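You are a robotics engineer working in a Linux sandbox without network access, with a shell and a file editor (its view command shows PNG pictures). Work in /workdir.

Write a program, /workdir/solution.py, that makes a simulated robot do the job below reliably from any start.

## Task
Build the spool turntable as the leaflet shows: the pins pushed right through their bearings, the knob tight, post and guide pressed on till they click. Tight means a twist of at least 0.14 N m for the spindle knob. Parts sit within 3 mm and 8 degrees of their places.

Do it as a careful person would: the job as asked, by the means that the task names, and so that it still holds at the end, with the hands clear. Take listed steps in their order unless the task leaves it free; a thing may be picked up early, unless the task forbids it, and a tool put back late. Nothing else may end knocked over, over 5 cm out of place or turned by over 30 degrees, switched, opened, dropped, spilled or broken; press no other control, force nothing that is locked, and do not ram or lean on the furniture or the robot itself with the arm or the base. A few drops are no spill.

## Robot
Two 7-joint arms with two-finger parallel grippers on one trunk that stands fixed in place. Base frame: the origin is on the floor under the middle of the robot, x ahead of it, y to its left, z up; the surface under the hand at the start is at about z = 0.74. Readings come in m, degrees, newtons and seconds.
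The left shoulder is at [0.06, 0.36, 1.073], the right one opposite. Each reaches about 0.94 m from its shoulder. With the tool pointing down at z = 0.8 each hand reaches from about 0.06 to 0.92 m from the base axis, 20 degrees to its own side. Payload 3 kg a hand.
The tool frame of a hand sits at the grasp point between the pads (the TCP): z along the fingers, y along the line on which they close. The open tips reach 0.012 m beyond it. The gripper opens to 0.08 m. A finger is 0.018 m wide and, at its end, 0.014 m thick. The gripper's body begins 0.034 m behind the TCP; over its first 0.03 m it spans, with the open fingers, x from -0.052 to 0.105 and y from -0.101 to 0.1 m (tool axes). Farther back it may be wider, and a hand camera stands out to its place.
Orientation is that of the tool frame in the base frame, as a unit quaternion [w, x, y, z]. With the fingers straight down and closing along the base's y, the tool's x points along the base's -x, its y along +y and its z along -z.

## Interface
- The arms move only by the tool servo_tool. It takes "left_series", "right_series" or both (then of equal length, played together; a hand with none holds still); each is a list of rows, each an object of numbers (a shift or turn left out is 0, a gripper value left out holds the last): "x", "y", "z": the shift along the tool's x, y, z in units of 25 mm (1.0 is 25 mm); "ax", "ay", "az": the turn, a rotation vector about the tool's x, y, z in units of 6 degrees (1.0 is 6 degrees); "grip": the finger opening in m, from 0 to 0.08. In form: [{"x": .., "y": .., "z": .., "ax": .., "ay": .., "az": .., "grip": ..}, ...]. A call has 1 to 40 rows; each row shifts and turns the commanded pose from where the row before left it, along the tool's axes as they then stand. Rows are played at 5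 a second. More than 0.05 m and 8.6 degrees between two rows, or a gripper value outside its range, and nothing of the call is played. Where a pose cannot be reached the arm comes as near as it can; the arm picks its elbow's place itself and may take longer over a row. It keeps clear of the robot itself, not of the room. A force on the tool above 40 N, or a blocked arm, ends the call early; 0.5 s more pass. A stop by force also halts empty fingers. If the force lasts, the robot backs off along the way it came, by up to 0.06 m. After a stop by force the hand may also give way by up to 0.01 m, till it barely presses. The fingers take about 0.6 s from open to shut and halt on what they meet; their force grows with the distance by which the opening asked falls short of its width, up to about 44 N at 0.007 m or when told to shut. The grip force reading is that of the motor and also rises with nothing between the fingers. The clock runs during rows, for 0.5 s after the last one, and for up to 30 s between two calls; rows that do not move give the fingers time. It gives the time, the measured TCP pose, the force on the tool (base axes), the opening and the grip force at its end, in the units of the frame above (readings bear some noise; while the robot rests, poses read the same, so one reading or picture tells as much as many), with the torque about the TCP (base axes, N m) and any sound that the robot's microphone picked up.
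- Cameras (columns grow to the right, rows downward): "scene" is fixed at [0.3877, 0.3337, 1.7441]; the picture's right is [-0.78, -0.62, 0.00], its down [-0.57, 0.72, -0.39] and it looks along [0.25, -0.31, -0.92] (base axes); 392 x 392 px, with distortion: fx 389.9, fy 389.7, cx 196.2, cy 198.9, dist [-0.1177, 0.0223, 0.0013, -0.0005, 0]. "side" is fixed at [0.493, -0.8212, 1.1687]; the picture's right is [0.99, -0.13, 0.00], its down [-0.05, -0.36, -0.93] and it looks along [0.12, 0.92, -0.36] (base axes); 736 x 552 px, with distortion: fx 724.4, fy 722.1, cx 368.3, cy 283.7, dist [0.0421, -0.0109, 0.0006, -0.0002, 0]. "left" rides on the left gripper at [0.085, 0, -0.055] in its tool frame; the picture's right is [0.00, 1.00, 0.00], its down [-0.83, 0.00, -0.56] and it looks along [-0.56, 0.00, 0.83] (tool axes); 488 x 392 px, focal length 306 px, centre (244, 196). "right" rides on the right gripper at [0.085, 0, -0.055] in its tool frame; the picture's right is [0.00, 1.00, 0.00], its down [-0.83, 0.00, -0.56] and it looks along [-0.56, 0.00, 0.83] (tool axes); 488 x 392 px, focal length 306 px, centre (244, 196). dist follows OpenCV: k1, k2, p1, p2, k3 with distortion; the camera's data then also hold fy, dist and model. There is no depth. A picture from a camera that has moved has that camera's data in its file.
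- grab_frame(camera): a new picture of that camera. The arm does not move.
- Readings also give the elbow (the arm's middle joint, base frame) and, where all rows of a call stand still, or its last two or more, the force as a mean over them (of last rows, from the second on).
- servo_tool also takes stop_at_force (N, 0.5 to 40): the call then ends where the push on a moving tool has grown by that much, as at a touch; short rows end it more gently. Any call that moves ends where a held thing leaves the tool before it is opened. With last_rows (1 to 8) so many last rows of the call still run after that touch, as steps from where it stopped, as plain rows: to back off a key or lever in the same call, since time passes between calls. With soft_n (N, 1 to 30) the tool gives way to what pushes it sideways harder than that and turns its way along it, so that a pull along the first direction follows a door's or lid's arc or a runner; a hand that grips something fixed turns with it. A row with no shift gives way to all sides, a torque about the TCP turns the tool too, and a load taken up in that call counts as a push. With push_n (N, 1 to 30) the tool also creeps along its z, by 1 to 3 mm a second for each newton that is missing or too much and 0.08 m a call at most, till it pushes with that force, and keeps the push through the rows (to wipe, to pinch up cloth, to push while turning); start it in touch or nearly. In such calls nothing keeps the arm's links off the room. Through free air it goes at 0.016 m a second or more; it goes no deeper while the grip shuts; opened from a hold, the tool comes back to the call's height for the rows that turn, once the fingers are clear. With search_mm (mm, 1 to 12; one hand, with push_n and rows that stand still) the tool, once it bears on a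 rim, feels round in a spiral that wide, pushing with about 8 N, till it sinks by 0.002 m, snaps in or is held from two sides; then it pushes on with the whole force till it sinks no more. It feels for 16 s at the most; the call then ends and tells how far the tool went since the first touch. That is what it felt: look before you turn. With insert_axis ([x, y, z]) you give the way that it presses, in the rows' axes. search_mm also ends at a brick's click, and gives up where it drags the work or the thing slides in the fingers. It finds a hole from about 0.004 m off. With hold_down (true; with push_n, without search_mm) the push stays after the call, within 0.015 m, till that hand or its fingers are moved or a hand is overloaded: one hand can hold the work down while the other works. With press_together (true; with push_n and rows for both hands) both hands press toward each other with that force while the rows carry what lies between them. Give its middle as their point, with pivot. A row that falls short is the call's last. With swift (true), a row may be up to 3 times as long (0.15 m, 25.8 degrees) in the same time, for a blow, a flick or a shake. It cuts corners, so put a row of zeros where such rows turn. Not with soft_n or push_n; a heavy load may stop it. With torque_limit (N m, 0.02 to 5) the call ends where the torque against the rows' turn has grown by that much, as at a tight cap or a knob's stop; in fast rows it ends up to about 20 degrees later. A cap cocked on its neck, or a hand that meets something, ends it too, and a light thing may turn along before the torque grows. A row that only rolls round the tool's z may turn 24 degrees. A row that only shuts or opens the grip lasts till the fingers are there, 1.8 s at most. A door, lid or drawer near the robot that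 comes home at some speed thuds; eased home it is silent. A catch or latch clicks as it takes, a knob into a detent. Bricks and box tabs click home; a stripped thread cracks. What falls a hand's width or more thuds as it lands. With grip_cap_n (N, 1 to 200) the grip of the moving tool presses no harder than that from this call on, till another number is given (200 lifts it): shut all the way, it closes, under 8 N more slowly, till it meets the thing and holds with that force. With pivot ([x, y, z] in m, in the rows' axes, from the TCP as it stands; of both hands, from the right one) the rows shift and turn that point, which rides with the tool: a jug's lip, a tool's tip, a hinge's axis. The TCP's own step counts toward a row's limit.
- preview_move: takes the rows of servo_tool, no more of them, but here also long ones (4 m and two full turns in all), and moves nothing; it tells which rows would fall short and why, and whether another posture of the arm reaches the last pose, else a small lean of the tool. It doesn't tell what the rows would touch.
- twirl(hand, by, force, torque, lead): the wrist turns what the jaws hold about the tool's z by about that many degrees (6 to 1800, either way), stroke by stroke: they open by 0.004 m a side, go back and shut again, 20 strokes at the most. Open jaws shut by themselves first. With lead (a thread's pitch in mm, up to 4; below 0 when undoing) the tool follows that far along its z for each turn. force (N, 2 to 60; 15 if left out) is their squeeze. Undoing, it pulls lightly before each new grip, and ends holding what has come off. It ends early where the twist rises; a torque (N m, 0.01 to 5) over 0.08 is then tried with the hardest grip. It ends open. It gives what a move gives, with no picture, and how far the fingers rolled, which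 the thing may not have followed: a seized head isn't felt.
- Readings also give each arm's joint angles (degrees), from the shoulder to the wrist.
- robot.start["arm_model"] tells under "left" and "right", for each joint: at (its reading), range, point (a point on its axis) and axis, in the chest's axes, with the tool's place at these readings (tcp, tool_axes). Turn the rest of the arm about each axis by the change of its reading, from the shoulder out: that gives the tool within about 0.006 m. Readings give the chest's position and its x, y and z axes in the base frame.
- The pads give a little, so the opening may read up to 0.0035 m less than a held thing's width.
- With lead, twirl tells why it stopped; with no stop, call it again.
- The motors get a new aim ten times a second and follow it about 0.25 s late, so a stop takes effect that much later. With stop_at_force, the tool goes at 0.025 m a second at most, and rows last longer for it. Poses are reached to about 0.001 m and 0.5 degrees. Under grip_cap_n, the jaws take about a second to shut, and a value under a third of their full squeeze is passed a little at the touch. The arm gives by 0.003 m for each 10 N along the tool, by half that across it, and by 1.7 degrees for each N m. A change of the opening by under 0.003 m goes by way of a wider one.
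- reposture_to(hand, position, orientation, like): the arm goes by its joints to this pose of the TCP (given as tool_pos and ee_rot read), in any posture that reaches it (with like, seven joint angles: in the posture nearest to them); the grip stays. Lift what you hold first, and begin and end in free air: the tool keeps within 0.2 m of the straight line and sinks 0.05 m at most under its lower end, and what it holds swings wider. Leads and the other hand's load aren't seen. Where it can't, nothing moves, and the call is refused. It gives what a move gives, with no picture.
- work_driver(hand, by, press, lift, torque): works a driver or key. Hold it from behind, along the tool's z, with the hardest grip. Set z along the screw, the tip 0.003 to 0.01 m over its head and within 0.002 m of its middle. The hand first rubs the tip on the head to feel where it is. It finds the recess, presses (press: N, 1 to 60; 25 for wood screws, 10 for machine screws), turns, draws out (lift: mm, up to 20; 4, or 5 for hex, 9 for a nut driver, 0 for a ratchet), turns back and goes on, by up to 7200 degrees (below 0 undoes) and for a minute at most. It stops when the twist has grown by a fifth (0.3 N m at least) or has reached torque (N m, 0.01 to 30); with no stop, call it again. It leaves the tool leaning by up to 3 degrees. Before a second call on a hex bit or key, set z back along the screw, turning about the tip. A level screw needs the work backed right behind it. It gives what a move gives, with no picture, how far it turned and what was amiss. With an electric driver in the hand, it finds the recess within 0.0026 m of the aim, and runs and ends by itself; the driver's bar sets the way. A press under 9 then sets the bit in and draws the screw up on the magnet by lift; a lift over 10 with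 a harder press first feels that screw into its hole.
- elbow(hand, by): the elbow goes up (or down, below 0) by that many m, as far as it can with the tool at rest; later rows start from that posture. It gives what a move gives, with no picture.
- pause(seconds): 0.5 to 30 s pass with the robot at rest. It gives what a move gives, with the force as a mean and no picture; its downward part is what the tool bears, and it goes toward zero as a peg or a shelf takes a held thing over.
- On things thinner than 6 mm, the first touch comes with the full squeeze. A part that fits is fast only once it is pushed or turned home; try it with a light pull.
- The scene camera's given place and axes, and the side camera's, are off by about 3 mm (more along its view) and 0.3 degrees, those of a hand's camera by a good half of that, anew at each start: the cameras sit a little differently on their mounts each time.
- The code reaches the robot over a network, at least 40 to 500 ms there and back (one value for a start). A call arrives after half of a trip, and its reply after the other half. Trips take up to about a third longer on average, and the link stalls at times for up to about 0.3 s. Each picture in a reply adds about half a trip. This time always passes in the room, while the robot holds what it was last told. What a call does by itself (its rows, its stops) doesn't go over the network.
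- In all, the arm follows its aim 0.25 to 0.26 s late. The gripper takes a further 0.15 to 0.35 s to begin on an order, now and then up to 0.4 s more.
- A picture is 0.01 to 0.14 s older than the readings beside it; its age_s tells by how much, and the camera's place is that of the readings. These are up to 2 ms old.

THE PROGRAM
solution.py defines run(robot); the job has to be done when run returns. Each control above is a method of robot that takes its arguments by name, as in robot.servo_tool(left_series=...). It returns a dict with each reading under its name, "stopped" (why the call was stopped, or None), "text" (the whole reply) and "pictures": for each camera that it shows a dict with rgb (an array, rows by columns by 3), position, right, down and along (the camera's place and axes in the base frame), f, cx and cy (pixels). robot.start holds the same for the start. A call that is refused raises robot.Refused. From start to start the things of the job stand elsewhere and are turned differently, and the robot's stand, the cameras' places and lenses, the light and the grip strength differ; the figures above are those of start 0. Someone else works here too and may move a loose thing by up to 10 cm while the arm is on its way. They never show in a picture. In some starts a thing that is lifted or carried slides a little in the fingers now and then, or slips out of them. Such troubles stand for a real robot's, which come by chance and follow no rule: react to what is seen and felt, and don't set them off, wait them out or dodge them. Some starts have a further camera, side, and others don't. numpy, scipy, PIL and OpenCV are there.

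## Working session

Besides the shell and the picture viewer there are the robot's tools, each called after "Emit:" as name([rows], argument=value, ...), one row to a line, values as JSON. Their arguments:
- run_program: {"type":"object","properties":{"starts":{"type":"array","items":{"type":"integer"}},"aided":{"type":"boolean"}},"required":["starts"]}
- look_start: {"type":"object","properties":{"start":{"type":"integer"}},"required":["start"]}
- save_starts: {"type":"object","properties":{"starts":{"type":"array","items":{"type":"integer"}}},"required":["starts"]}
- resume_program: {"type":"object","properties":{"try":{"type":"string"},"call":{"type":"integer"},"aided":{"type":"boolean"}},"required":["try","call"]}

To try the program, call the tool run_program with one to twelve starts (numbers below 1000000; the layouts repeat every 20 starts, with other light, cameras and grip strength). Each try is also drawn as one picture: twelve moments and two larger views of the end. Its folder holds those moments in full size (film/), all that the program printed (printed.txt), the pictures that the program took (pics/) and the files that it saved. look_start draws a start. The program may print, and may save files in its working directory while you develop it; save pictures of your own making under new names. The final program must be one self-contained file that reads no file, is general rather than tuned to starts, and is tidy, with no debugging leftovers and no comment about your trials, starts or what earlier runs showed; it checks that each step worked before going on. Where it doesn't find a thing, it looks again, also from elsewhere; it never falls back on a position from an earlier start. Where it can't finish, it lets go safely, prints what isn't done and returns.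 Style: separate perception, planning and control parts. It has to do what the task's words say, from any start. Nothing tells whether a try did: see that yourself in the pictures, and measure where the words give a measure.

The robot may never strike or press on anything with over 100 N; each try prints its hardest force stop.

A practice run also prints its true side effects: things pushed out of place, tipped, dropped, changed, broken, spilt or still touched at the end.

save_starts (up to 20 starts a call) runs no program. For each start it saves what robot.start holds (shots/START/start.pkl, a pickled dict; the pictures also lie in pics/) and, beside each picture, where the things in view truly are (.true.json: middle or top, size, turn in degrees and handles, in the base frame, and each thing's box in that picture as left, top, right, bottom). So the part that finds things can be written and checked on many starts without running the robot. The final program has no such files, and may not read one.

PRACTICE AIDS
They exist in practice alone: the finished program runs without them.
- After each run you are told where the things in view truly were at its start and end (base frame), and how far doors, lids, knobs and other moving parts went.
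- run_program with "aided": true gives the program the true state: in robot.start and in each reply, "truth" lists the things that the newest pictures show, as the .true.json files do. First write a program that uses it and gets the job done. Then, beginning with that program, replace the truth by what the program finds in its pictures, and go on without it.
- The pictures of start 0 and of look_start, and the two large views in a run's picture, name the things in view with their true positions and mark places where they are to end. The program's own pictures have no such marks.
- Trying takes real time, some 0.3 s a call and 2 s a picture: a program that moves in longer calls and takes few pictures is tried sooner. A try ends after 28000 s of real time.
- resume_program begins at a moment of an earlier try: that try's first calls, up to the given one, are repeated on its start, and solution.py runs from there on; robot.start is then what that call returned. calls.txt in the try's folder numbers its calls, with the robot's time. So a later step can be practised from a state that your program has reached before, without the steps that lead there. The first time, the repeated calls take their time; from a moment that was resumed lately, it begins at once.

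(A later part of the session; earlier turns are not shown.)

```bash
cd /workdir; grep DROP runs/024_*/log.txt | sed 's/runs.024_start//; s/.log.txt:/\//; s/DROP //' | sort -k2,2 -s | awk '{k=$2; $2=""; a[k]=a[k]" |"$0} END{for(k in a)print k,a[k]}' | sed 's/bearing //g; s/  */ /g'; grep "grasp<take" runs/024_start4/log.txt | grep -o "w [0-9.]* [0-9]*" | tr '\n' ';'
```

```text
platter |13/151 dist 1 z 16 tilt 0 |13/169 dist 1 z 16 tilt 0 |15/151 dist 1 z 16 tilt 0 |15/168 dist 1 z 16 tilt 0 |18/174 dist 3 z 20 tilt 3 |4/155 dist 1 z 16 tilt 0 |4/171 dist 2 z 16 tilt 0
guide |13/277 dist 3 z 16 tilt 0 |13/295 dist 2 z 16 tilt 0 |15/274 dist 2 z 22 tilt 0 |15/292 dist 2 z 22 tilt 0 |18/285 dist 2 z 22 tilt 0 |18/303 dist 2 z 22 tilt 0 |4/279 dist 2 z 22 tilt 0 |4/297 dist 3 z 22 tilt 0
flat |13/187 dist 1 z 9 tilt 0 |15/185 dist 2 z 9 tilt 0 |18/199 dist 3 z 9 tilt 0 |4/189 dist 1 z 9 tilt 0
upright |13/43 dist 38 z 17 tilt 90 |13/61 dist 27 z 9 tilt 180 |13/79 dist 9 z 13 tilt 21 |15/44 dist 38 z 12 tilt 168 |15/62 dist 31 z 9 tilt 0 |15/82 dist 0 z 17 tilt 90 |18/70 dist 1 z 17 tilt 90 |18/86 dist 3 z 17 tilt 90 |18/102 dist 12 z 12 tilt 13 |4/53 dist 0 z 17 tilt 90 |4/70 dist 28 z 9 tilt 180 |4/86 dist 24 z 17 tilt 90
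pin |13/97 dist 36 z 13 tilt 90 |13/115 dist 12 z 13 tilt 90 |13/133 dist 12 z 13 tilt 90 |15/98 dist 14 z 13 tilt 90 |15/116 dist 8 z 13 tilt 90 |15/132 dist 56 z 13 tilt 90 |18/120 dist 15 z 13 tilt 90 |18/138 dist 15 z 13 tilt 90 |18/156 dist 29 z 13 tilt 90 |4/103 dist 14 z 13 tilt 90 |4/121 dist 12 z 13 tilt 90 |4/139 dist 12 z 13 tilt 90
knob |13/222 dist 4 z 6 tilt 0 |13/240 dist 7 z 6 tilt 0 |15/222 dist 3 z 6 tilt 0 |15/240 dist 0 z 6 tilt 0 |18/234 dist 4 z 6 tilt 0 |18/250 dist 2 z 6 tilt 0 |4/224 dist 2 z 12 tilt 0 |4/242 dist 4 z 12 tilt 0
post |13/259 dist 51 z 14 tilt 90 |15/256 dist 50 z 14 tilt 90 |18/267 dist 1 z 37 tilt 0 |4/261 dist 130 z 14 tilt 90
collar |13/206 dist 1 z 7 tilt 0 |15/203 dist 1 z 7 tilt 0 |18/217 dist 1 z 7 tilt 0 |4/208 dist 1 z 7 tilt 0
w 7.1 8;w 7.1 8;w 6.8 16;w 6.8 17;w 6.9 12;w 6.9 11;w 13.6 8;w 13.0 30;w 13.7 8;w 13.1 30;w 13.7 9;w 13.3 31;w 35.7 9;w 35.3 30;w 35.6 9;w 35.4 30;w 21.2 8;w 20.9 29;w 50.7 9;w 50.2 29;w 29.0 8;w 28.3 30;w 29.0 7;w 28.6 30;w 14.3 8;w 14.1 28;w 7.8 12;w 7.8 12;w 8.0 8;w 8.1 7;
```

```bash
cd /workdir; ls; ls dev dev/src; wc -l dev/src/*; cat dev/mk.sh; cat dev/ed.py; cat dev/ev.sh
```

```text
__pycache__
dev
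pics
runs
shots
solution.py
start0
v
dev:
P_cam.pkl
P_cam2.pkl
P_fing.pkl
P_free.pkl
P_tcp.pkl
a.py
debug.py
ed.py
ev.sh
exp_lib.py
layouts.pkl
lg.sh
lib0.py
lq.sh
m_base.py
m_base2.py
m_fing.py
m_parts.py
meas.py
mk.sh
mont.py
off.py
plot.py
reach.py
src
src_old
t_col.py
t_det.py
t_held.py
t_pair.py
t_track.py

dev/src:
a_geometry.py
b_shapes.py
c_camera.py
d_find.py
e_plan.py
f_hand.py
g_job.py
  236 dev/src/a_geometry.py
  119 dev/src/b_shapes.py
  206 dev/src/c_camera.py
  210 dev/src/d_find.py
  173 dev/src/e_plan.py
  165 dev/src/f_hand.py
  489 dev/src/g_job.py
 1598 total
#!/bin/bash
# mk.sh [final | MAX_SETBACKS [state.pk]]
cd /workdir/dev
if [ "$1" = final ]; then cat src/*.py > ../solution.py
else cat src/*.py debug.py > ../solution.py; echo "MAX_SETBACKS=${1:-3}" >> ../solution.py
 if [ -n "$2" ]; then echo "RESUME='/workdir/$2'" >> ../solution.py; python3 -c "import pickle;print('resume at call',pickle.load(open('/workdir/$2','rb'))['calls'])"; else echo "RESUME=None" >> ../solution.py; fi
fi
python3 -c "exec(open('/workdir/solution.py').read())"
def sub(f,a,b):
    f='/workdir/dev/src/'+f.replace('.py','')+'.py'; s=open(f).read(); assert s.count(a)==1,(f,a,s.count(a)); open(f,'w').write(s.replace(a,b))
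def between(f,a,b,new):
    f='/workdir/dev/src/'+f.replace('.py','')+'.py'; s=open(f).read(); assert s.count(a)==1,(a,s.count(a)); i=s.index(a); j=s.index(b,i+1) if b else len(s); open(f,'w').write(s[:i]+new+s[j:])
#!/bin/bash
# ev.sh RUNNUMBER : setbacks, slides, force stops per start
for d in runs/$1_*; do echo "== ${d#runs/} $(grep END $d/log.txt)"; awk '/STEP/{s=$3" "$4} /SETBACK/{print "  "s": "substr($0,1,100)} /passed its limit/{print "  FORCE "substr($0,1,60)} /search_mm/{print "  "s": "$1" search"} /leads upright/{if(n++)print "  "s": "$1" resurvey"} / held /{ if(match($0,/ d \[[^]]*\]/)){split(substr($0,RSTART+4,RLENGTH-5),a," "); if(a[3]>1||a[3]<-1) print "  "s": "$1" slid "substr($0,RSTART)}}' $d/log.txt; done
```

```bash
cd /workdir; cat dev/src/a_geometry.py dev/src/b_shapes.py
```

```text
import copy
import functools
import itertools
from dataclasses import dataclass, replace

import cv2
import numpy as np
from scipy.spatial.transform import Rotation

MM = 0.001
X, Y, Z = np.eye(3)


# ======================================================================================
# Geometry
# ======================================================================================

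def unit(v):
    return v / np.maximum(np.linalg.norm(v, axis=-1, keepdims=True), 1e-12)


def turn(axis, degrees):
    return Rotation.from_rotvec(np.radians(degrees) * np.asarray(axis, float)).as_matrix()


def rotvec(matrix):
    return Rotation.from_matrix(matrix).as_rotvec()


def heading(v):
    return float(np.degrees(np.arctan2(v[1], v[0])))


def wrap(degrees, period=360.0):
    return (degrees + period / 2) % period - period / 2


def angle_between(a, b):
    return float(np.degrees(np.arccos(np.clip(unit(a) @ unit(b), -1, 1))))


def swing(a, b):
    """The smallest rotation that takes direction a to direction b."""
    axis = np.cross(a, b)
    if np.linalg.norm(axis) < 1e-9:
        axis = np.cross(a, X if abs(unit(a)[0]) < 0.9 else Y)
    return turn(unit(axis), angle_between(a, b))


class Pose:
    """A rigid placement: position p and rotation matrix R."""

    def __init__(self, p=(0, 0, 0), R=None):
        self.p = np.array(p, float)
        self.R = np.eye(3) if R is None else np.array(R, float)

    def __matmul__(self, other):
        return Pose(self.p + self.R @ other.p, self.R @ other.R)

    def __call__(self, points):
        return np.asarray(points, float) @ self.R.T + self.p

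    def inv(self):
        return Pose(-self.R.T @ self.p, self.R.T)

    def shifted(self, offset):
        return Pose(self.p + offset, self.R)

    def raised(self, millimetres):
        return self.shifted(millimetres * MM * Z)

    def nudged(self, step):
        """Shifted by step[:3] and turned in place by step[3:] (radians), in the outer axes."""
        return Pose(self.p + step[:3], Rotation.from_rotvec(step[3:]).as_matrix() @ self.R)

    def toward(self, other, share):
        return self.nudged(share * np.r_[other.p - self.p, rotvec(other.R @ self.R.T)])

    def gap(self, other):
        """Distance (m) and angle (degrees) to another pose."""
        return (float(np.linalg.norm(other.p - self.p)),
                float(np.degrees(np.linalg.norm(rotvec(self.R.T @ other.R)))))

    x = property(lambda self: self.R[:, 0])
    y = property(lambda self: self.R[:, 1])
    z = property(lambda self: self.R[:, 2])
    yaw = property(lambda self: wrap(heading(self.y) - 90))


def at(x=0.0, y=0.0, z=0.0, yaw=0.0):
    """An upright pose, given in mm and degrees."""
    return Pose(np.array([x, y, z]) * MM, turn(Z, yaw))


def slab(origin, direction, half):
    """Where rays enter and leave the layer from -half to half."""
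    direction = np.where(np.abs(direction) < 1e-12, 1e-12, direction)
    a, b = (-half - origin) / direction, (half - origin) / direction
    return np.minimum(a, b), np.maximum(a, b)


def circle_span(origin, direction, radius):
    """Where rays enter and leave an endless cylinder about z (an empty span if they miss)."""
    a = np.maximum((direction[:, :2] ** 2).sum(1), 1e-15)
    b = (origin[:, :2] * direction[:, :2]).sum(1)
    disc = b * b - a * ((origin[:, :2] ** 2).sum(1) - radius ** 2)
    root = np.sqrt(np.maximum(disc, 0))
    return np.where(disc > 0, (-b - root) / a, 1.0), np.where(disc > 0, (-b + root) / a, -1.0)


SKIN = 0.15 * MM


def sample_count(length):
    return int(np.clip(2.07 * np.sqrt(length / MM) + 0.17 * length / MM, 3, 140))


def line_samples(a, b):
    n = sample_count(np.linalg.norm(b - a))
    share = (np.arange(n)[:, None] + 1.0) / (n + 1)
    return a + share * (b - a), np.tile(unit(b - a), (n, 1))


class Tube:
    """A cylinder, maybe bored, from low to high along an axis through a point (all in mm)."""

    def __init__(self, radius, low, high, bore=0.0, through=(0, 0, 0), axis=Z, rims=(-1, 1)):
        self.radius, self.bore, self.half = radius * MM, bore * MM, (high - low) / 2 * MM
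        self.pose = Pose((np.array(through, float) + axis * (low + high) / 2) * MM, swing(Z, axis))
        self.rims = rims

    def ring(self, radius, side, count):
        a = (np.arange(count) + 0.5) * 2 * np.pi / count
        points = np.c_[radius * np.cos(a), radius * np.sin(a), np.full(count, side * self.half)]
        return points, np.c_[-np.sin(a), np.cos(a), np.zeros(count)]

    def edges(self, eye):
        found = [self.ring(r, side, sample_count(2 * np.pi * r) + 8)
                 for r in (self.radius, self.bore) if r for side in self.rims]
        reach = np.hypot(eye[0], eye[1])
        if self.half > 1.1 * MM and reach > self.radius:
            for side in (-1, 1):
                a = np.arctan2(eye[1], eye[0]) + side * np.arccos(self.radius / reach)
                flank = self.radius * np.array([np.cos(a), np.sin(a), 0])
                found.append(line_samples(flank - self.half * Z, flank + self.half * Z))
        return found

    def blocks(self, origin, direction, grow):
        near, far = slab(origin[:, 2], direction[:, 2], max(self.half + grow, 1e-6))
        a, b = circle_span(origin, direction, self.radius + grow)
        near, far = np.maximum(np.maximum(near, a), 0), np.minimum(np.minimum(far, b), 1)
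        hit = near < far
        if self.bore > max(grow, 0):
            a, b = circle_span(origin, direction, self.bore - grow)
            hit &= ~((a <= near) & (far <= b))
        return hit

    def hull(self):
        return np.vstack([self.ring(self.radius, side, 20)[0] for side in (-1, 1)])


class Box:
    """A block between the given bounds (mm)."""

    def __init__(self, xs, ys, zs):
        bounds = np.sort(np.array([xs, ys, zs], float)) * MM
        self.half = (bounds[:, 1] - bounds[:, 0]) / 2
        self.pose = Pose(bounds.mean(1))

    def edges(self, eye):
        return [line_samples(a, b) for a, b in itertools.combinations(self.hull(), 2)
                if np.count_nonzero(a != b) == 1]

    def blocks(self, origin, direction, grow):
        near, far = slab(origin, direction, self.half + grow)
        return np.maximum(near.max(1), 0) < np.minimum(far.min(1), 1)

    def hull(self):
        return np.array(list(itertools.product((-1, 1), repeat=3))) * self.half


class Wire:
    """A bare straight edge between two points (mm)."""

    def __init__(self, a, b):
        self.ends, self.pose = np.array([a, b], float) * MM, Pose()

    def edges(self, eye):
        return [line_samples(*self.ends)]

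    def blocks(self, origin, direction, grow):
        return np.zeros(len(origin), bool)

    def hull(self):
        return self.ends


def placed(solids, pose):
    """Copies of the solids, moved as a group."""
    copies = [copy.copy(solid) for solid in solids]
    for solid in copies:
        solid.pose = pose @ solid.pose
    return copies


class Shape:
    """A rigid body made of tubes and boxes."""

    def __init__(self, solids):
        self.solids = solids
        self.hulls = [s.pose(s.hull()) for s in solids]
        self.points = np.vstack(self.hulls)
        self.middle = (self.points.min(0) + self.points.max(0)) / 2

    def core(self):
        """The solids that look the same however the body is turned about z."""
        return Shape([s for s in self.solids if isinstance(s, Tube)
                      and s.pose.z[2] > 0.99 and np.hypot(*s.pose.p[:2]) < 0.1 * MM])

    def edges(self, eye):
        """Points and tangents along all edges and outlines for an eye, in the body's frame."""
        points, tangents = [], []
        for solid in self.solids:
            for p, t in solid.edges(solid.pose.inv()(eye)):
                points.append(solid.pose(p))
                tangents.append(t @ solid.pose.R.T)
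        return np.vstack(points), np.vstack(tangents)

    def hides(self, points, eye, grow=-SKIN):
        hidden = np.zeros(len(points), bool)
        for solid in self.solids:
            back = solid.pose.inv()
            local = back(points)
            hidden |= solid.blocks(local, back(eye) - local, grow)
        return hidden


# ======================================================================================
# The kit and the gripper (mm). A part's frame lies on the floor under it, with z up.
# ======================================================================================

FORK_ANGLES = (60, 180, 300)
FORK_RADIUS = 52.1
AXLE_HEIGHT = 22.0
DISC_TOP = 7.7
SOCKET_RADIUS = 122.05
PIN_LENGTH = 34.8


def base_solids():
    solids = [Tube(77.9, 0, DISC_TOP, rims=(1,)),
              Wire((77, -15.85, DISC_TOP), (131, -15.85, DISC_TOP)),
              Wire((77, 15.85, DISC_TOP), (131, 15.85, DISC_TOP)),
              Wire((138, -10, DISC_TOP), (138, 10, DISC_TOP)),
              Tube(10.85, DISC_TOP, 20.8, 5.2, through=(SOCKET_RADIUS, 0, 0)),
              Tube(8.85, DISC_TOP, 30.4), Tube(3.8, 30.4, 63.7)]
    fork = []
    for side in (-1, 1):
        low, high = sorted((FORK_RADIUS + side * 4.1, FORK_RADIUS + side * 10.37))
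        fork += [Tube(7.35, low, high, 4.8, through=(0, 0, AXLE_HEIGHT), axis=X),
                 Box((low, high), (-6.35, 6.35), (DISC_TOP, 17)),
                 Box((FORK_RADIUS - 4, FORK_RADIUS + 4), (side * 10, side * 12.45),
                     (DISC_TOP, 15.4))]
    return solids + [solid for angle in FORK_ANGLES for solid in placed(fork, at(yaw=angle))]


def around(solids, step):
    return [solid for angle in range(0, 360, step) for solid in placed(solids, at(yaw=angle))]


@dataclass(frozen=True)
class Colour:
    hue: float
    spread: float
    palest: float
    richest: float = 1.0


CREAM, GREY = Colour(42, 15, 0.09, 0.4), Colour(0, 180, 0.0, 0.2)
RED, ORANGE, YELLOW = Colour(-2, 13, 0.3), Colour(22, 9, 0.4), Colour(44, 9, 0.45)
GREEN, TEAL = Colour(131, 20, 0.25), Colour(188, 15, 0.3)


@dataclass(frozen=True, eq=False)
class Part:
    """A kind of part, as it stands or lies: how it looks and how it is taken."""
    name: str
    shape: Shape
    colour: Colour
    period: float           # it looks the same after so many degrees about z; 0 if round
    grip_point: tuple       # where the TCP goes
    width: float            # what the jaws read when they hold it
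    grip_step: float = 15   # degrees between the ways round that the jaws can take it
    grip_phase: float = 0
    coloured: float = 0.6   # the least share of its outline that shows its colour
    roundish: bool = True   # its round core alone is enough to find it by

    @property
    def outline(self):
        return self.shape.core if self.roundish else self.shape


BEARING_SOLIDS = [Tube(10.85, -3.5, 3.5, 4.25), Tube(9.3, -3.5, 3.5, 5.7)]
BASE = Part("base", Shape(base_solids()), CREAM, 360, (0, 0, 67.5), 7.5, coloured=0.4)
ROLLER = Part("upright bearing", Shape(placed(BEARING_SOLIDS, Pose(11 * MM * Z, turn(X, 90)))),
              RED, 180, (0, 0, 22), 6.8, 180, coloured=0.04, roundish=False)
FAR_ROLLER = replace(ROLLER, colour=GREY, coloured=0.3)
BEARING = Part("flat bearing", Shape(placed(BEARING_SOLIDS, at(z=3.5))),
               RED, 0, (0, 0, 13), 21.5, coloured=0.08)
PIN = Part("pin", Shape([Box((-6.65, 6.65), (-6.85, 6.85), (0.35, 13.65)),
                         Tube(3.8, 6.65, 26, through=(0, 0, 7), axis=X),
                         Tube(2.4, 26, 28, through=(0, 0, 7), axis=X, rims=(1,))]),
           YELLOW, 360, (-3, 0, 14.5), 13.3, 180, roundish=False)
PLATTER = Part("platter", Shape([Tube(80, 0, 4.8, 43, rims=(1,)), Tube(17.9, 4.8, 13, 5.5, rims=()),
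                                 Tube(17.9, 13, 20, 12.3, rims=(1,))]
                                + around([Box((17, 43), (-4, 4), (4, 4.8))], 60)),
               TEAL, 60, (0, 0, 21), 35.4, 60, 30)
COLLAR = Part("collar", Shape([Tube(25.5, 0.3, 13.7, 18.8)]), ORANGE, 0, (0, 0, 15), 50.4)
KNOB = Part("knob", Shape([Tube(13.1, 0, 12.9, 4.15)]
                          + around([Box((12.6, 14.8), (-2.7, 2.7), (0, 12.9))], 45)),
            GREEN, 45, (0, 0, 15.5), 28.8, 45, 22.5)
POST = Part("post", Shape([Tube(7.5, 13.3, 49.8), Tube(5, 49.8, 61.8), Tube(5, 1.2, 13.3)]),
            GREY, 0, (0, 0, 44), 14.1)
GUIDE = Part("guide", Shape([Tube(9.4, 0.2, 16.6),
                             Tube(8.85, -3.85, 3.85, 4.6, through=(0, 0, 23.3), axis=X)]),
             RED, 180, (0, 0, 30), 7.5, 180, 90, roundish=False)


def pad_edges(opening):
    """The straight edges of the finger pads that a hand's camera sees, in the tool frame."""
    wires = []
    for side in (-1, 1):
        def y(outward):
            return side * (opening / MM / 2 + outward)
        wires += [Wire((8.83, y(0.5), 9.1), (8.83, y(5), 9.1)),
                  Wire((8.83, y(5), 9.1), (8.83, y(9.4), 9.1)),
                  Wire((8.83, y(9.4), 9.1), (8.83, y(9.4), -5.8)),
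                  Wire((8.83, y(14.3), 9.1), (8.83, y(14.3), -5.8)),
                  Wire((-8.83, y(0), -5.83), (-8.83, y(8), -5.83)),
                  Wire((-8.83, y(0.1), -5.8), (-8.83, y(0.1), 0))]
    return wires


def finger_shape(opening):
    """The fingers as solids that hide what lies behind them, in the tool frame."""
    half, solids = opening / MM / 2, []
    for side in (-1, 1):
        solids.append(Box((-8.8, 8.8), (side * half, side * (half + 14.3)), (-6, 9.3)))
        solids.append(Box((-5.5, 5.5), (side * half, side * (half + 14.3)), (9, 12)))
        for step in range(4):
            solids.append(Box((-9.3 - step / 2, 9.3 + step / 2),
                              (side * (half + 7.5 + 2.3 * step), side * (half + 17.5 + 3 * step)),
                              (-6 - 4.5 * step, -10.5 - 4.5 * step)))
    return Shape(solids)
```

```bash
cd /workdir; cat dev/src/c_camera.py dev/src/d_find.py
```

```text
# ======================================================================================
# Perception: cameras and edge fitting
# ======================================================================================

LOOK = unit(np.array([-0.085, 0, 0.125]))
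NOMINAL_MOUNT = Pose((0.085, 0, -0.055), np.array([Y, np.cross(LOOK, Y), LOOK]).T)
DIRECTIONS = 8


def stated_camera(picture):
    axes = np.array([picture["right"], picture["down"], picture["along"]], float).T
    return Pose(picture["position"], Rotation.from_matrix(axes).as_matrix())


def weakest_way(merits, normals):
    """The mean merit of edge points, weighted toward the direction in which it is lowest."""
    angles = np.arange(DIRECTIONS) * np.pi / DIRECTIONS
    facing = (np.c_[np.cos(angles), np.sin(angles)] @ normals.T) ** 4 + 1e-6
    return np.tensordot(facing / facing.sum(1, keepdims=True), merits, 1).min(0)


class View:
    """One picture from a hand's camera, with the pose of the tool when it was taken."""

    def __init__(self, picture, opening, mount=NOMINAL_MOUNT, cast=1.0):
        self.rgb = np.asarray(picture["rgb"])
        self.focal = float(picture["f"])
        self.centre = np.array([picture["cx"], picture["cy"]]) - 0.5
        self.size = np.array(self.rgb.shape[1::-1])
        self.tool = stated_camera(picture) @ NOMINAL_MOUNT.inv()
        self.opening, self.fingers, self.held = opening, finger_shape(opening), []
        self.recalibrate(mount, cast)

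    def recalibrate(self, mount, cast):
        self.mount = mount
        self.smooth = cv2.GaussianBlur((self.rgb / cast).astype(np.float32), (0, 0), 0.6)

    @property
    def camera(self):
        return self.tool @ self.mount

    def project(self, points):
        local = self.camera.inv()(points)
        return local[..., :2] / np.maximum(local[..., 2:], 1e-3) * self.focal + self.centre

    def rays(self, pixels):
        flat = (np.asarray(pixels) - self.centre) / self.focal
        return flat @ self.camera.R[:, :2].T + self.camera.z

    def on_level(self, pixels, height):
        """The points at that height which show at the pixels."""
        eye, rays = self.camera.p, self.rays(pixels)
        return eye + rays * (height - eye[2]) / np.minimum(rays[..., 2:], -1e-3)

    def hsv(self):
        return cv2.cvtColor(self.smooth, cv2.COLOR_RGB2HSV)

    def mask(self, colour):
        hue, richness, light = np.moveaxis(self.hsv, 2, 0)
        return ((np.abs(wrap(hue - colour.hue)) <= colour.spread) & (light > 12)
                & (richness >= colour.palest) & (richness <= colour.richest))

    def covered(self, pixels, shape, pose, grow=0.0):
        """Which of the pixels a body covers."""
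        back, eye = pose.inv(), self.camera.p
        return shape.hides(back(eye + self.rays(pixels)), back(eye), grow)

    def shows(self, points, others=()):
        """Which points are in the picture and behind neither the fingers nor other bodies."""
        pixels, eye = self.project(points), self.camera.p
        seen = (pixels > 4).all(1) & (pixels < self.size - 5).all(1)
        for shape, pose, grow in [(self.fingers, self.tool, 0.3 * MM)] + [
                (shape, pose, -SKIN) for shape, pose in [*others, *self.held]]:
            back = pose.inv()
            seen[seen] = ~shape.hides(back(points[seen]), back(eye), grow)
        return seen

    def visible_edges(self, shape, pose, others=()):
        """Edge points of a body that the picture shows: place, pixel and the edge's normal."""
        eye = pose.inv()(self.camera.p)
        points, tangents = shape.edges(eye)
        keep = ~shape.hides(points, eye)
        keep[keep] = self.shows(pose(points[keep]), others)
        places = pose(points[keep])
        pixels = self.project(places)
        along = unit(self.project(pose(points[keep] + 1e-4 * tangents[keep])) - pixels)
        return places, pixels, np.c_[-along[:, 1], along[:, 0]]

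    def nearest_edges(self, pixels, normals, reach):
        """How far along each normal the picture has an edge (pixels), and how strong it is."""
        steps = np.arange(-reach - 1.5, reach + 1.51, 0.5)
        across = pixels[:, None] + steps[None, :, None] * normals[:, None]
        along = np.c_[-normals[:, 1], normals[:, 0]][:, None]
        profile = 0
        for offset in (-0.8, 0, 0.8):
            grid = (across + offset * along).astype(np.float32)
            profile = profile + cv2.remap(self.smooth, grid[..., 0], grid[..., 1],
                                          cv2.INTER_CUBIC, borderMode=cv2.BORDER_REPLICATE) / 3
        slope = np.linalg.norm(profile[:, 2:] - profile[:, :-2], axis=2)
        before, middle, after, steps = slope[:, :-2], slope[:, 1:-1], slope[:, 2:], steps[2:-2]
        merit = ((middle >= after) & (middle > before)) * np.sqrt(middle) * np.exp(
            -0.5 * (steps / (0.7 * reach)) ** 2)
        best = np.arange(len(pixels)), merit.argmax(1)
        a, b, c = before[best], middle[best], after[best]
        found = merit[best] > 0
        offset = steps[best[1]] + 0.25 * (a - c) / np.minimum(a - 2 * b + c, -1e-6)
        return np.where(found, offset, 0), b * found

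    def edge_maps(self):
        """For each direction, how clearly every pixel lies on an edge across it (0 to 1)."""
        dx = cv2.Sobel(self.smooth, -1, 1, 0, scale=0.125)
        dy = cv2.Sobel(self.smooth, -1, 0, 1, scale=0.125)
        whole = np.sqrt((dx ** 2 + dy ** 2).sum(2)) + 1e-3
        maps = []
        for a in np.arange(DIRECTIONS) * np.pi / DIRECTIONS:
            slope = np.linalg.norm(np.cos(a) * dx + np.sin(a) * dy, axis=2)
            maps.append((slope / whole) ** 4 * slope ** 2 / (slope ** 2 + 8.0 ** 2))
        return np.array(maps, np.float32)

    def edge_merit(self, pixels, normals):
        """How clearly each edge point lies on a like edge at each of its trial pixels."""
        which = np.round(np.arctan2(normals[:, 1], normals[:, 0]) / np.pi * DIRECTIONS)
        cells = np.clip(np.round(pixels).astype(int), 0, self.size - 1)
        return self.edge_maps[which.astype(int)[:, None] % DIRECTIONS, cells[..., 1], cells[..., 0]]

    def best_shift(self, pixels, normals, reach):
        """The shift in the picture that lays edge points on edges best, and how well."""
        shifts = np.mgrid[-reach:reach + 1, -reach:reach + 1].reshape(2, -1).T
        merits = weakest_way(self.edge_merit(np.round(pixels).astype(int)[:, None] + shifts,
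                                             normals), normals)
        return shifts[merits.argmax()], float(merits.max())


def leeway(x, y, z, roll, pitch, yaw, axes=np.eye(3)):
    """Weights that let a fit stray by about so many mm and degrees along the given axes."""
    spread = np.maximum(np.r_[np.array([x, y, z]) * MM, np.radians([roll, pitch, yaw])], 1e-7)
    frame = np.kron(np.eye(2), axes)
    return frame @ np.diag(spread ** -2) @ frame.T


def fit_pose(shape, start, views, weights, reaches=(4, 3, 2, 1.5, 1.5), others=()):
    """Move a body till its edges lie on those of the pictures.

    Gives the pose and the share of the visible edge points that found an edge.
    """
    pose, support = start, 0.0
    for reach in reaches:
        rows, gaps, strengths = [], [], []
        for view in views:
            places, pixels, normals = view.visible_edges(shape, pose, others)
            if len(places) < 8:
                continue
            gap, strength = view.nearest_edges(pixels, normals, reach)
            local = view.camera.inv()(places)
            pull = np.c_[normals, -(normals * local[:, :2]).sum(1) / local[:, 2]]
            pull = (pull * view.focal / local[:, 2:]) @ view.camera.R.T
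            rows.append(np.c_[pull, np.cross(places - pose.p, pull)])
            gaps.append(gap)
            strengths.append(strength)
        if not rows:
            return pose, 0.0
        rows, gaps, strengths = np.vstack(rows), np.concatenate(gaps), np.concatenate(strengths)
        home = np.r_[start.p - pose.p, rotvec(start.R @ pose.R.T)]
        step = np.zeros(6)
        for _ in range(6):
            trust = np.clip((strengths - 2) / 15, 0, 1) / (
                1 + ((gaps - rows @ step) / (0.25 * reach)) ** 2)
            step = np.linalg.solve(rows.T @ (rows * trust[:, None]) + weights,
                                   rows.T @ (trust * gaps) + weights @ home)
        pose = pose.nudged(step)
        support = float(np.mean((np.abs(gaps - rows @ step) < 0.8) & (strengths > 4)))
    return pose, support


def colour_cast(view):
    """The camera's tint, from the pale things in its picture."""
    pixels = view.smooth.reshape(-1, 3)
    light = pixels.mean(1)
    pale = (light > np.median(light)) & (np.ptp(pixels, axis=1) < 0.3 * light)
    return np.median(pixels[pale] / light[pale, None], axis=0) if pale.any() else np.ones(3)


def find_mount(views):
    """Where the camera really sits on its gripper, from where its pictures show the pads."""
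    lens = Pose(NOMINAL_MOUNT.p)
    pads = Shape(placed(pad_edges(views[0].opening), lens.inv()))
    own = [copy.copy(view) for view in views]
    for view in own:
        view.tool, view.mount, view.fingers = Pose(), NOMINAL_MOUNT, pads
    starts = []
    for view in own:
        tries = []
        for depth in np.arange(-8, 8.1, 1.0) * MM:
            pose = lens.shifted(depth * unit(-lens.p))
            _, pixels, normals = view.visible_edges(pads, pose)
            shift, merit = view.best_shift(pixels, normals, 28)
            tries.append((merit, pose.shifted(NOMINAL_MOUNT.R[:, :2] @ shift * 0.093 / view.focal)))
        starts.append(max(tries, key=lambda t: t[0])[1])
    weights = leeway(3, 3, 3, 0.1, 0.1, 0.2, NOMINAL_MOUNT.R)
    pose, support = max((fit_pose(pads, start, own, weights, (3, 2, 1.5, 1.5)) for start in starts),
                        key=lambda fit: fit[1])
    return lens @ pose.inv() @ NOMINAL_MOUNT, support


# ======================================================================================
# Perception: finding things
# ======================================================================================

@dataclass
class Sighting:
    pose: Pose
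    score: float


def colour_share(view, part, pose, others=()):
    """The share of a body's unhidden outline in which the picture has the part's colour."""
    corners = view.project(pose(part.shape.points))
    low, high = np.clip([corners.min(0), corners.max(0)], 0, view.size - 1)
    pixels = np.stack(np.meshgrid(*np.linspace(low, high, 24).T), -1).reshape(-1, 2)
    inside = view.covered(pixels, part.shape, pose, -0.5 * MM)
    for shape, place in [(view.fingers, view.tool), *others]:
        inside &= ~view.covered(pixels, shape, place)
    columns, rows = np.round(pixels[inside]).astype(int).T
    return float(view.mask(part.colour)[rows, columns].mean()) if inside.sum() > 10 else 0.0


def rate(view, part, pose):
    """How well a picture bears out a part that lies in the open at this pose (0 to 1)."""
    _, pixels, normals = view.visible_edges(part.shape, pose)
    if len(pixels) < 15 or colour_share(view, part, pose) < part.coloured:
        return 0.0
    gaps, strengths = view.nearest_edges(pixels, normals, 1.5)
    found = pixels + gaps[:, None] * normals
    clear = np.sqrt(view.edge_merit(found[:, None], normals)[:, 0])
    merit = weakest_way(clear * (np.abs(gaps) < 1) * (strengths > 0), normals)
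    return float(merit * min(1, view.shows(pose(part.shape.points)).mean() / 0.8))


def slide_onto_edges(view, shape, pose, reach):
    """The level shift of a body that lays its edges on those of the picture best."""
    _, pixels, normals = view.visible_edges(shape, pose)
    if len(pixels) < 15:
        return Sighting(pose, 0.0)
    shift, merit = view.best_shift(pixels, normals, reach)
    middle = pose(shape.solids[0].pose.p)
    return Sighting(pose.shifted(view.on_level(view.project(middle) + shift, middle[2]) - middle),
                    merit)


def best(sightings):
    return max(sightings, key=lambda sighting: sighting.score)


def distinct(sightings, apart=12 * MM):
    kept = []
    for sighting in sorted(sightings, key=lambda sighting: -sighting.score):
        if all(sighting.pose.gap(other.pose)[0] > apart for other in kept):
            kept.append(sighting)
    return kept


def detect(view, part, floor, wanted):
    """All places in a picture that look like the part, best first. wanted(point) narrows them."""
    tile = 25
    marks = view.mask(part.colour)
    if part.colour == GREY:
        marks &= view.edge_maps.max(0) > 0.4
    if part.colour != CREAM:
        marks = cv2.dilate(cv2.medianBlur(marks.astype(np.uint8), 3), np.ones((tile, tile)))
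    marks = cv2.morphologyEx(marks.astype(np.uint8), cv2.MORPH_CLOSE, np.ones((tile, tile)))
    seeds = np.argwhere(marks[tile // 2::tile, tile // 2::tile])[:, ::-1] * tile + tile // 2
    middle = part.shape.solids[0].pose.p
    outline = part.outline
    rough = [best(slide_onto_edges(view, outline, Pose(spot - middle, turn(Z, yaw)), tile // 2 + 1)
                  for yaw in ([0] if part.roundish else range(0, part.period, 20)))
             for spot in view.on_level(seeds, floor + middle[2]) if wanted(spot)]
    span = np.hypot(*part.shape.points[:, :2].T).max()
    yaws = np.arange(0, max(part.period, 1), min(np.degrees(5 * MM / span), 7.5))
    found = []
    for guess in distinct(rough, 4 * MM)[:4 if span > 0.05 else 18]:
        pose = slide_onto_edges(view, outline, guess.pose, 6).pose
        pose = best(slide_onto_edges(view, part.shape, pose @ at(yaw=yaw), 3) for yaw in yaws).pose
        pose, _ = fit_pose(part.shape, pose, [view], leeway(5, 5, 2, 0, 0, 8 * bool(part.period)),
                           (3, 2, 1.5))
        if wanted(pose.p):
            found.append(Sighting(pose, rate(view, part, pose)))
    return distinct(found)


def lies_on(point, shape, pose):
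    """Whether a point is within a body's outline as seen from above."""
    spot = pose.inv()(point) * (1, 1, 0)
    return bool(shape.hides(spot[None], spot + Z, 6 * MM)[0])


def refine(part, pose, views):
    """Place a part that lies in the open from two pictures, the first of which showed it so."""
    def place(pose, first, second):
        middle = pose(part.shape.middle)
        along_sight = [pose.shifted(first.on_level(first.project(middle), level) - middle)
                       for level in middle[2] + np.arange(-8, 8.1, 2) * MM]
        pose = max(along_sight, key=lambda one: slide_onto_edges(second, part.shape, one, 3).score)
        pose = max((pose @ at(yaw=yaw) for yaw in np.arange(0, max(part.period, 1), 7.5)),
                   key=lambda guess: sum(slide_onto_edges(view, part.shape, guess, 4).score
                                         for view in views))
        pose, _ = fit_pose(part.shape, pose, views, leeway(5, 5, 5, 0, 0, 8 * bool(part.period)))
        return Sighting(pose, np.sqrt(rate(first, part, pose) * rate(second, part, pose)))
    others = detect(views[1], part, pose.p[2], lambda point: np.linalg.norm(point - pose.p) < 0.04)
    return best([place(pose, *views)] + [place(other.pose, *views[::-1]) for other in others[:2]])


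def fit_held(view, part, grip):
    """Where a part sits between the fingers now, given where it sat (poses in the tool frame)."""
    def fit(slide, *play):
        pose, support = fit_pose(part.shape, view.tool @ at(z=slide) @ grip, [view],
                                 leeway(*play, view.tool.R), (3, 2, 1.5, 1.5))
        return Sighting(view.tool.inv() @ pose, support)
    still = fit(0, 0.5, 0.4, 0.1, 0, 0, 0)
    slid = best(fit(slide, 0.15, 0.4, 2, 0, 1.5 * (part is not ROLLER), 0)
                for slide in np.arange(-3, 8, 1.5))
    drift, slide = (still.pose.p - grip.p)[0] / MM, (slid.pose.p - grip.p)[2] / MM
    return slid if abs(slide) > 1.4 and slid.score > still.score + 0.08 - 0.03 * drift ** 2 else still


def follow(shape, pose, views):
    """Refit a body that stands on the table and may have been nudged since it was at this pose."""
    places, _, normals = (values[::2] for values in views[0].visible_edges(shape, pose))
    if len(places) < 15:
        return Sighting(pose, 0.0)
    span = np.arange(-12, 12.1, 0.75) * MM
    shifts = np.array(list(itertools.product(span, span, [0])))
    starts = []
    for turned in (pose @ at(yaw=yaw) for yaw in np.arange(-7.5, 7.6, 1.5)):
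        pixels = views[0].project((turned @ pose.inv())(places)[:, None] + shifts)
        merits = weakest_way(views[0].edge_merit(pixels, normals), normals)
        starts.append(Sighting(turned.shifted(shifts[merits.argmax()]), merits.max()))
    return best(Sighting(*fit_pose(shape, start, views, leeway(3, 3, 0, 0, 0, 2), (3, 2, 1.5, 1.5)))
                for start in (pose, best(starts).pose))


def shows_at(view, part, seat, play):
    """Whether a picture shows a part within 3 mm of its seat; the fit may stray by play (mm)."""
    found = best(Sighting(*fit_pose(part.shape, seat @ at(yaw=yaw), [view],
                                    leeway(*play, 0, 0, 5, seat.R)))
                 for yaw in (range(0, part.period, 9) if part is KNOB else [0]))
    return found.score > 0.52 and found.pose.gap(seat)[0] < 3 * MM


def clutter(view, part, pose):
    """Points on the floor where the picture shows the edge of something other than the part."""
    light = np.log(cv2.medianBlur(view.rgb, 5).mean(2, dtype=np.float32) + 10)
    light = cv2.GaussianBlur(light, (0, 0), 1)
    slope = np.hypot(cv2.Sobel(light, -1, 1, 0), cv2.Sobel(light, -1, 0, 1)) / 8
    pixels = np.argwhere(slope[::2, ::2] > 0.05)[:, ::-1] * 2
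    pixels = pixels[~view.covered(pixels, part.shape, pose, 2.5 * MM)
                    & ~view.covered(pixels, view.fingers, view.tool, 3 * MM)]
    return view.on_level(pixels, pose.p[2] + 4 * MM)


def stereo_points(first, second):
    """Corners of one picture, placed in space by where a like picture shows them."""
    greys = [view.smooth.mean(2) for view in (first, second)]
    patch = np.stack(np.meshgrid(np.arange(-4, 5), np.arange(-4, 5)), -1).reshape(-1, 2)

    def patches(grey, pixels):
        grid = (pixels[:, None] + patch).astype(np.float32)
        values = cv2.remap(grey, grid[..., 0], grid[..., 1], cv2.INTER_LINEAR)
        return unit(values - values.mean(1, keepdims=True))

    points = []
    for corner in cv2.goodFeaturesToTrack(greys[0], 900, 0.01, 4):
        line = first.camera.p + first.rays(corner) / np.linspace(1.2, 6, 500)[:, None]
        likeness = patches(greys[1], second.project(line)) @ patches(greys[0], corner)[0]
        if likeness.max() > 0.88:
            points.append(line[likeness.argmax()])
    return np.reshape(points, (-1, 3))


class Leaflet:
    """The sheet that leans behind the work, with the room under it, as an obstacle."""

    WIDTH = 0.42

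    def __init__(self, points):
        self.origin = points.mean(0)
        normal = np.linalg.svd(points - self.origin)[2][2]
        self.normal = normal * np.sign(normal[2])
        self.across = unit(np.cross(Z, self.normal))
        printed = np.percentile((points - self.origin) @ self.across, (1, 99))
        self.ends = printed + np.array([-1, 1]) * np.clip(self.WIDTH - np.ptp(printed), 0.02, 0.08)

    def clearances(self, points):
        offsets = points - self.origin
        spread = offsets @ self.across
        return np.max([offsets @ self.normal, self.ends[0] - spread, spread - self.ends[1]], axis=0)

    def hides(self, point, eye):
        """Whether the line of sight to a point passes through the sheet."""
        return self.clearances(np.linspace(point, eye, 20)).min() < -5 * MM


def find_leaflet(views, table):
    """The leaning plane that holds most of what stands out above the table, if there is one."""
    points = np.vstack([stereo_points(*pair) for pair in zip(views, views[1:])])
    points = points[points[:, 2] > table + 0.02]
    sheet = points[:0]
    for yaw, lean in itertools.product(range(-50, 51, 2), range(20, 41, 4)):
        depths = points @ (turn(Z, yaw) @ turn(Y, lean) @ X)
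        near = np.abs(depths[:, None] - depths) < 5 * MM
        if len(points) and near.sum(1).max() > len(sheet):
            sheet = points[near[near.sum(1).argmax()]]
    return Leaflet(sheet) if len(sheet) >= 30 else None
```

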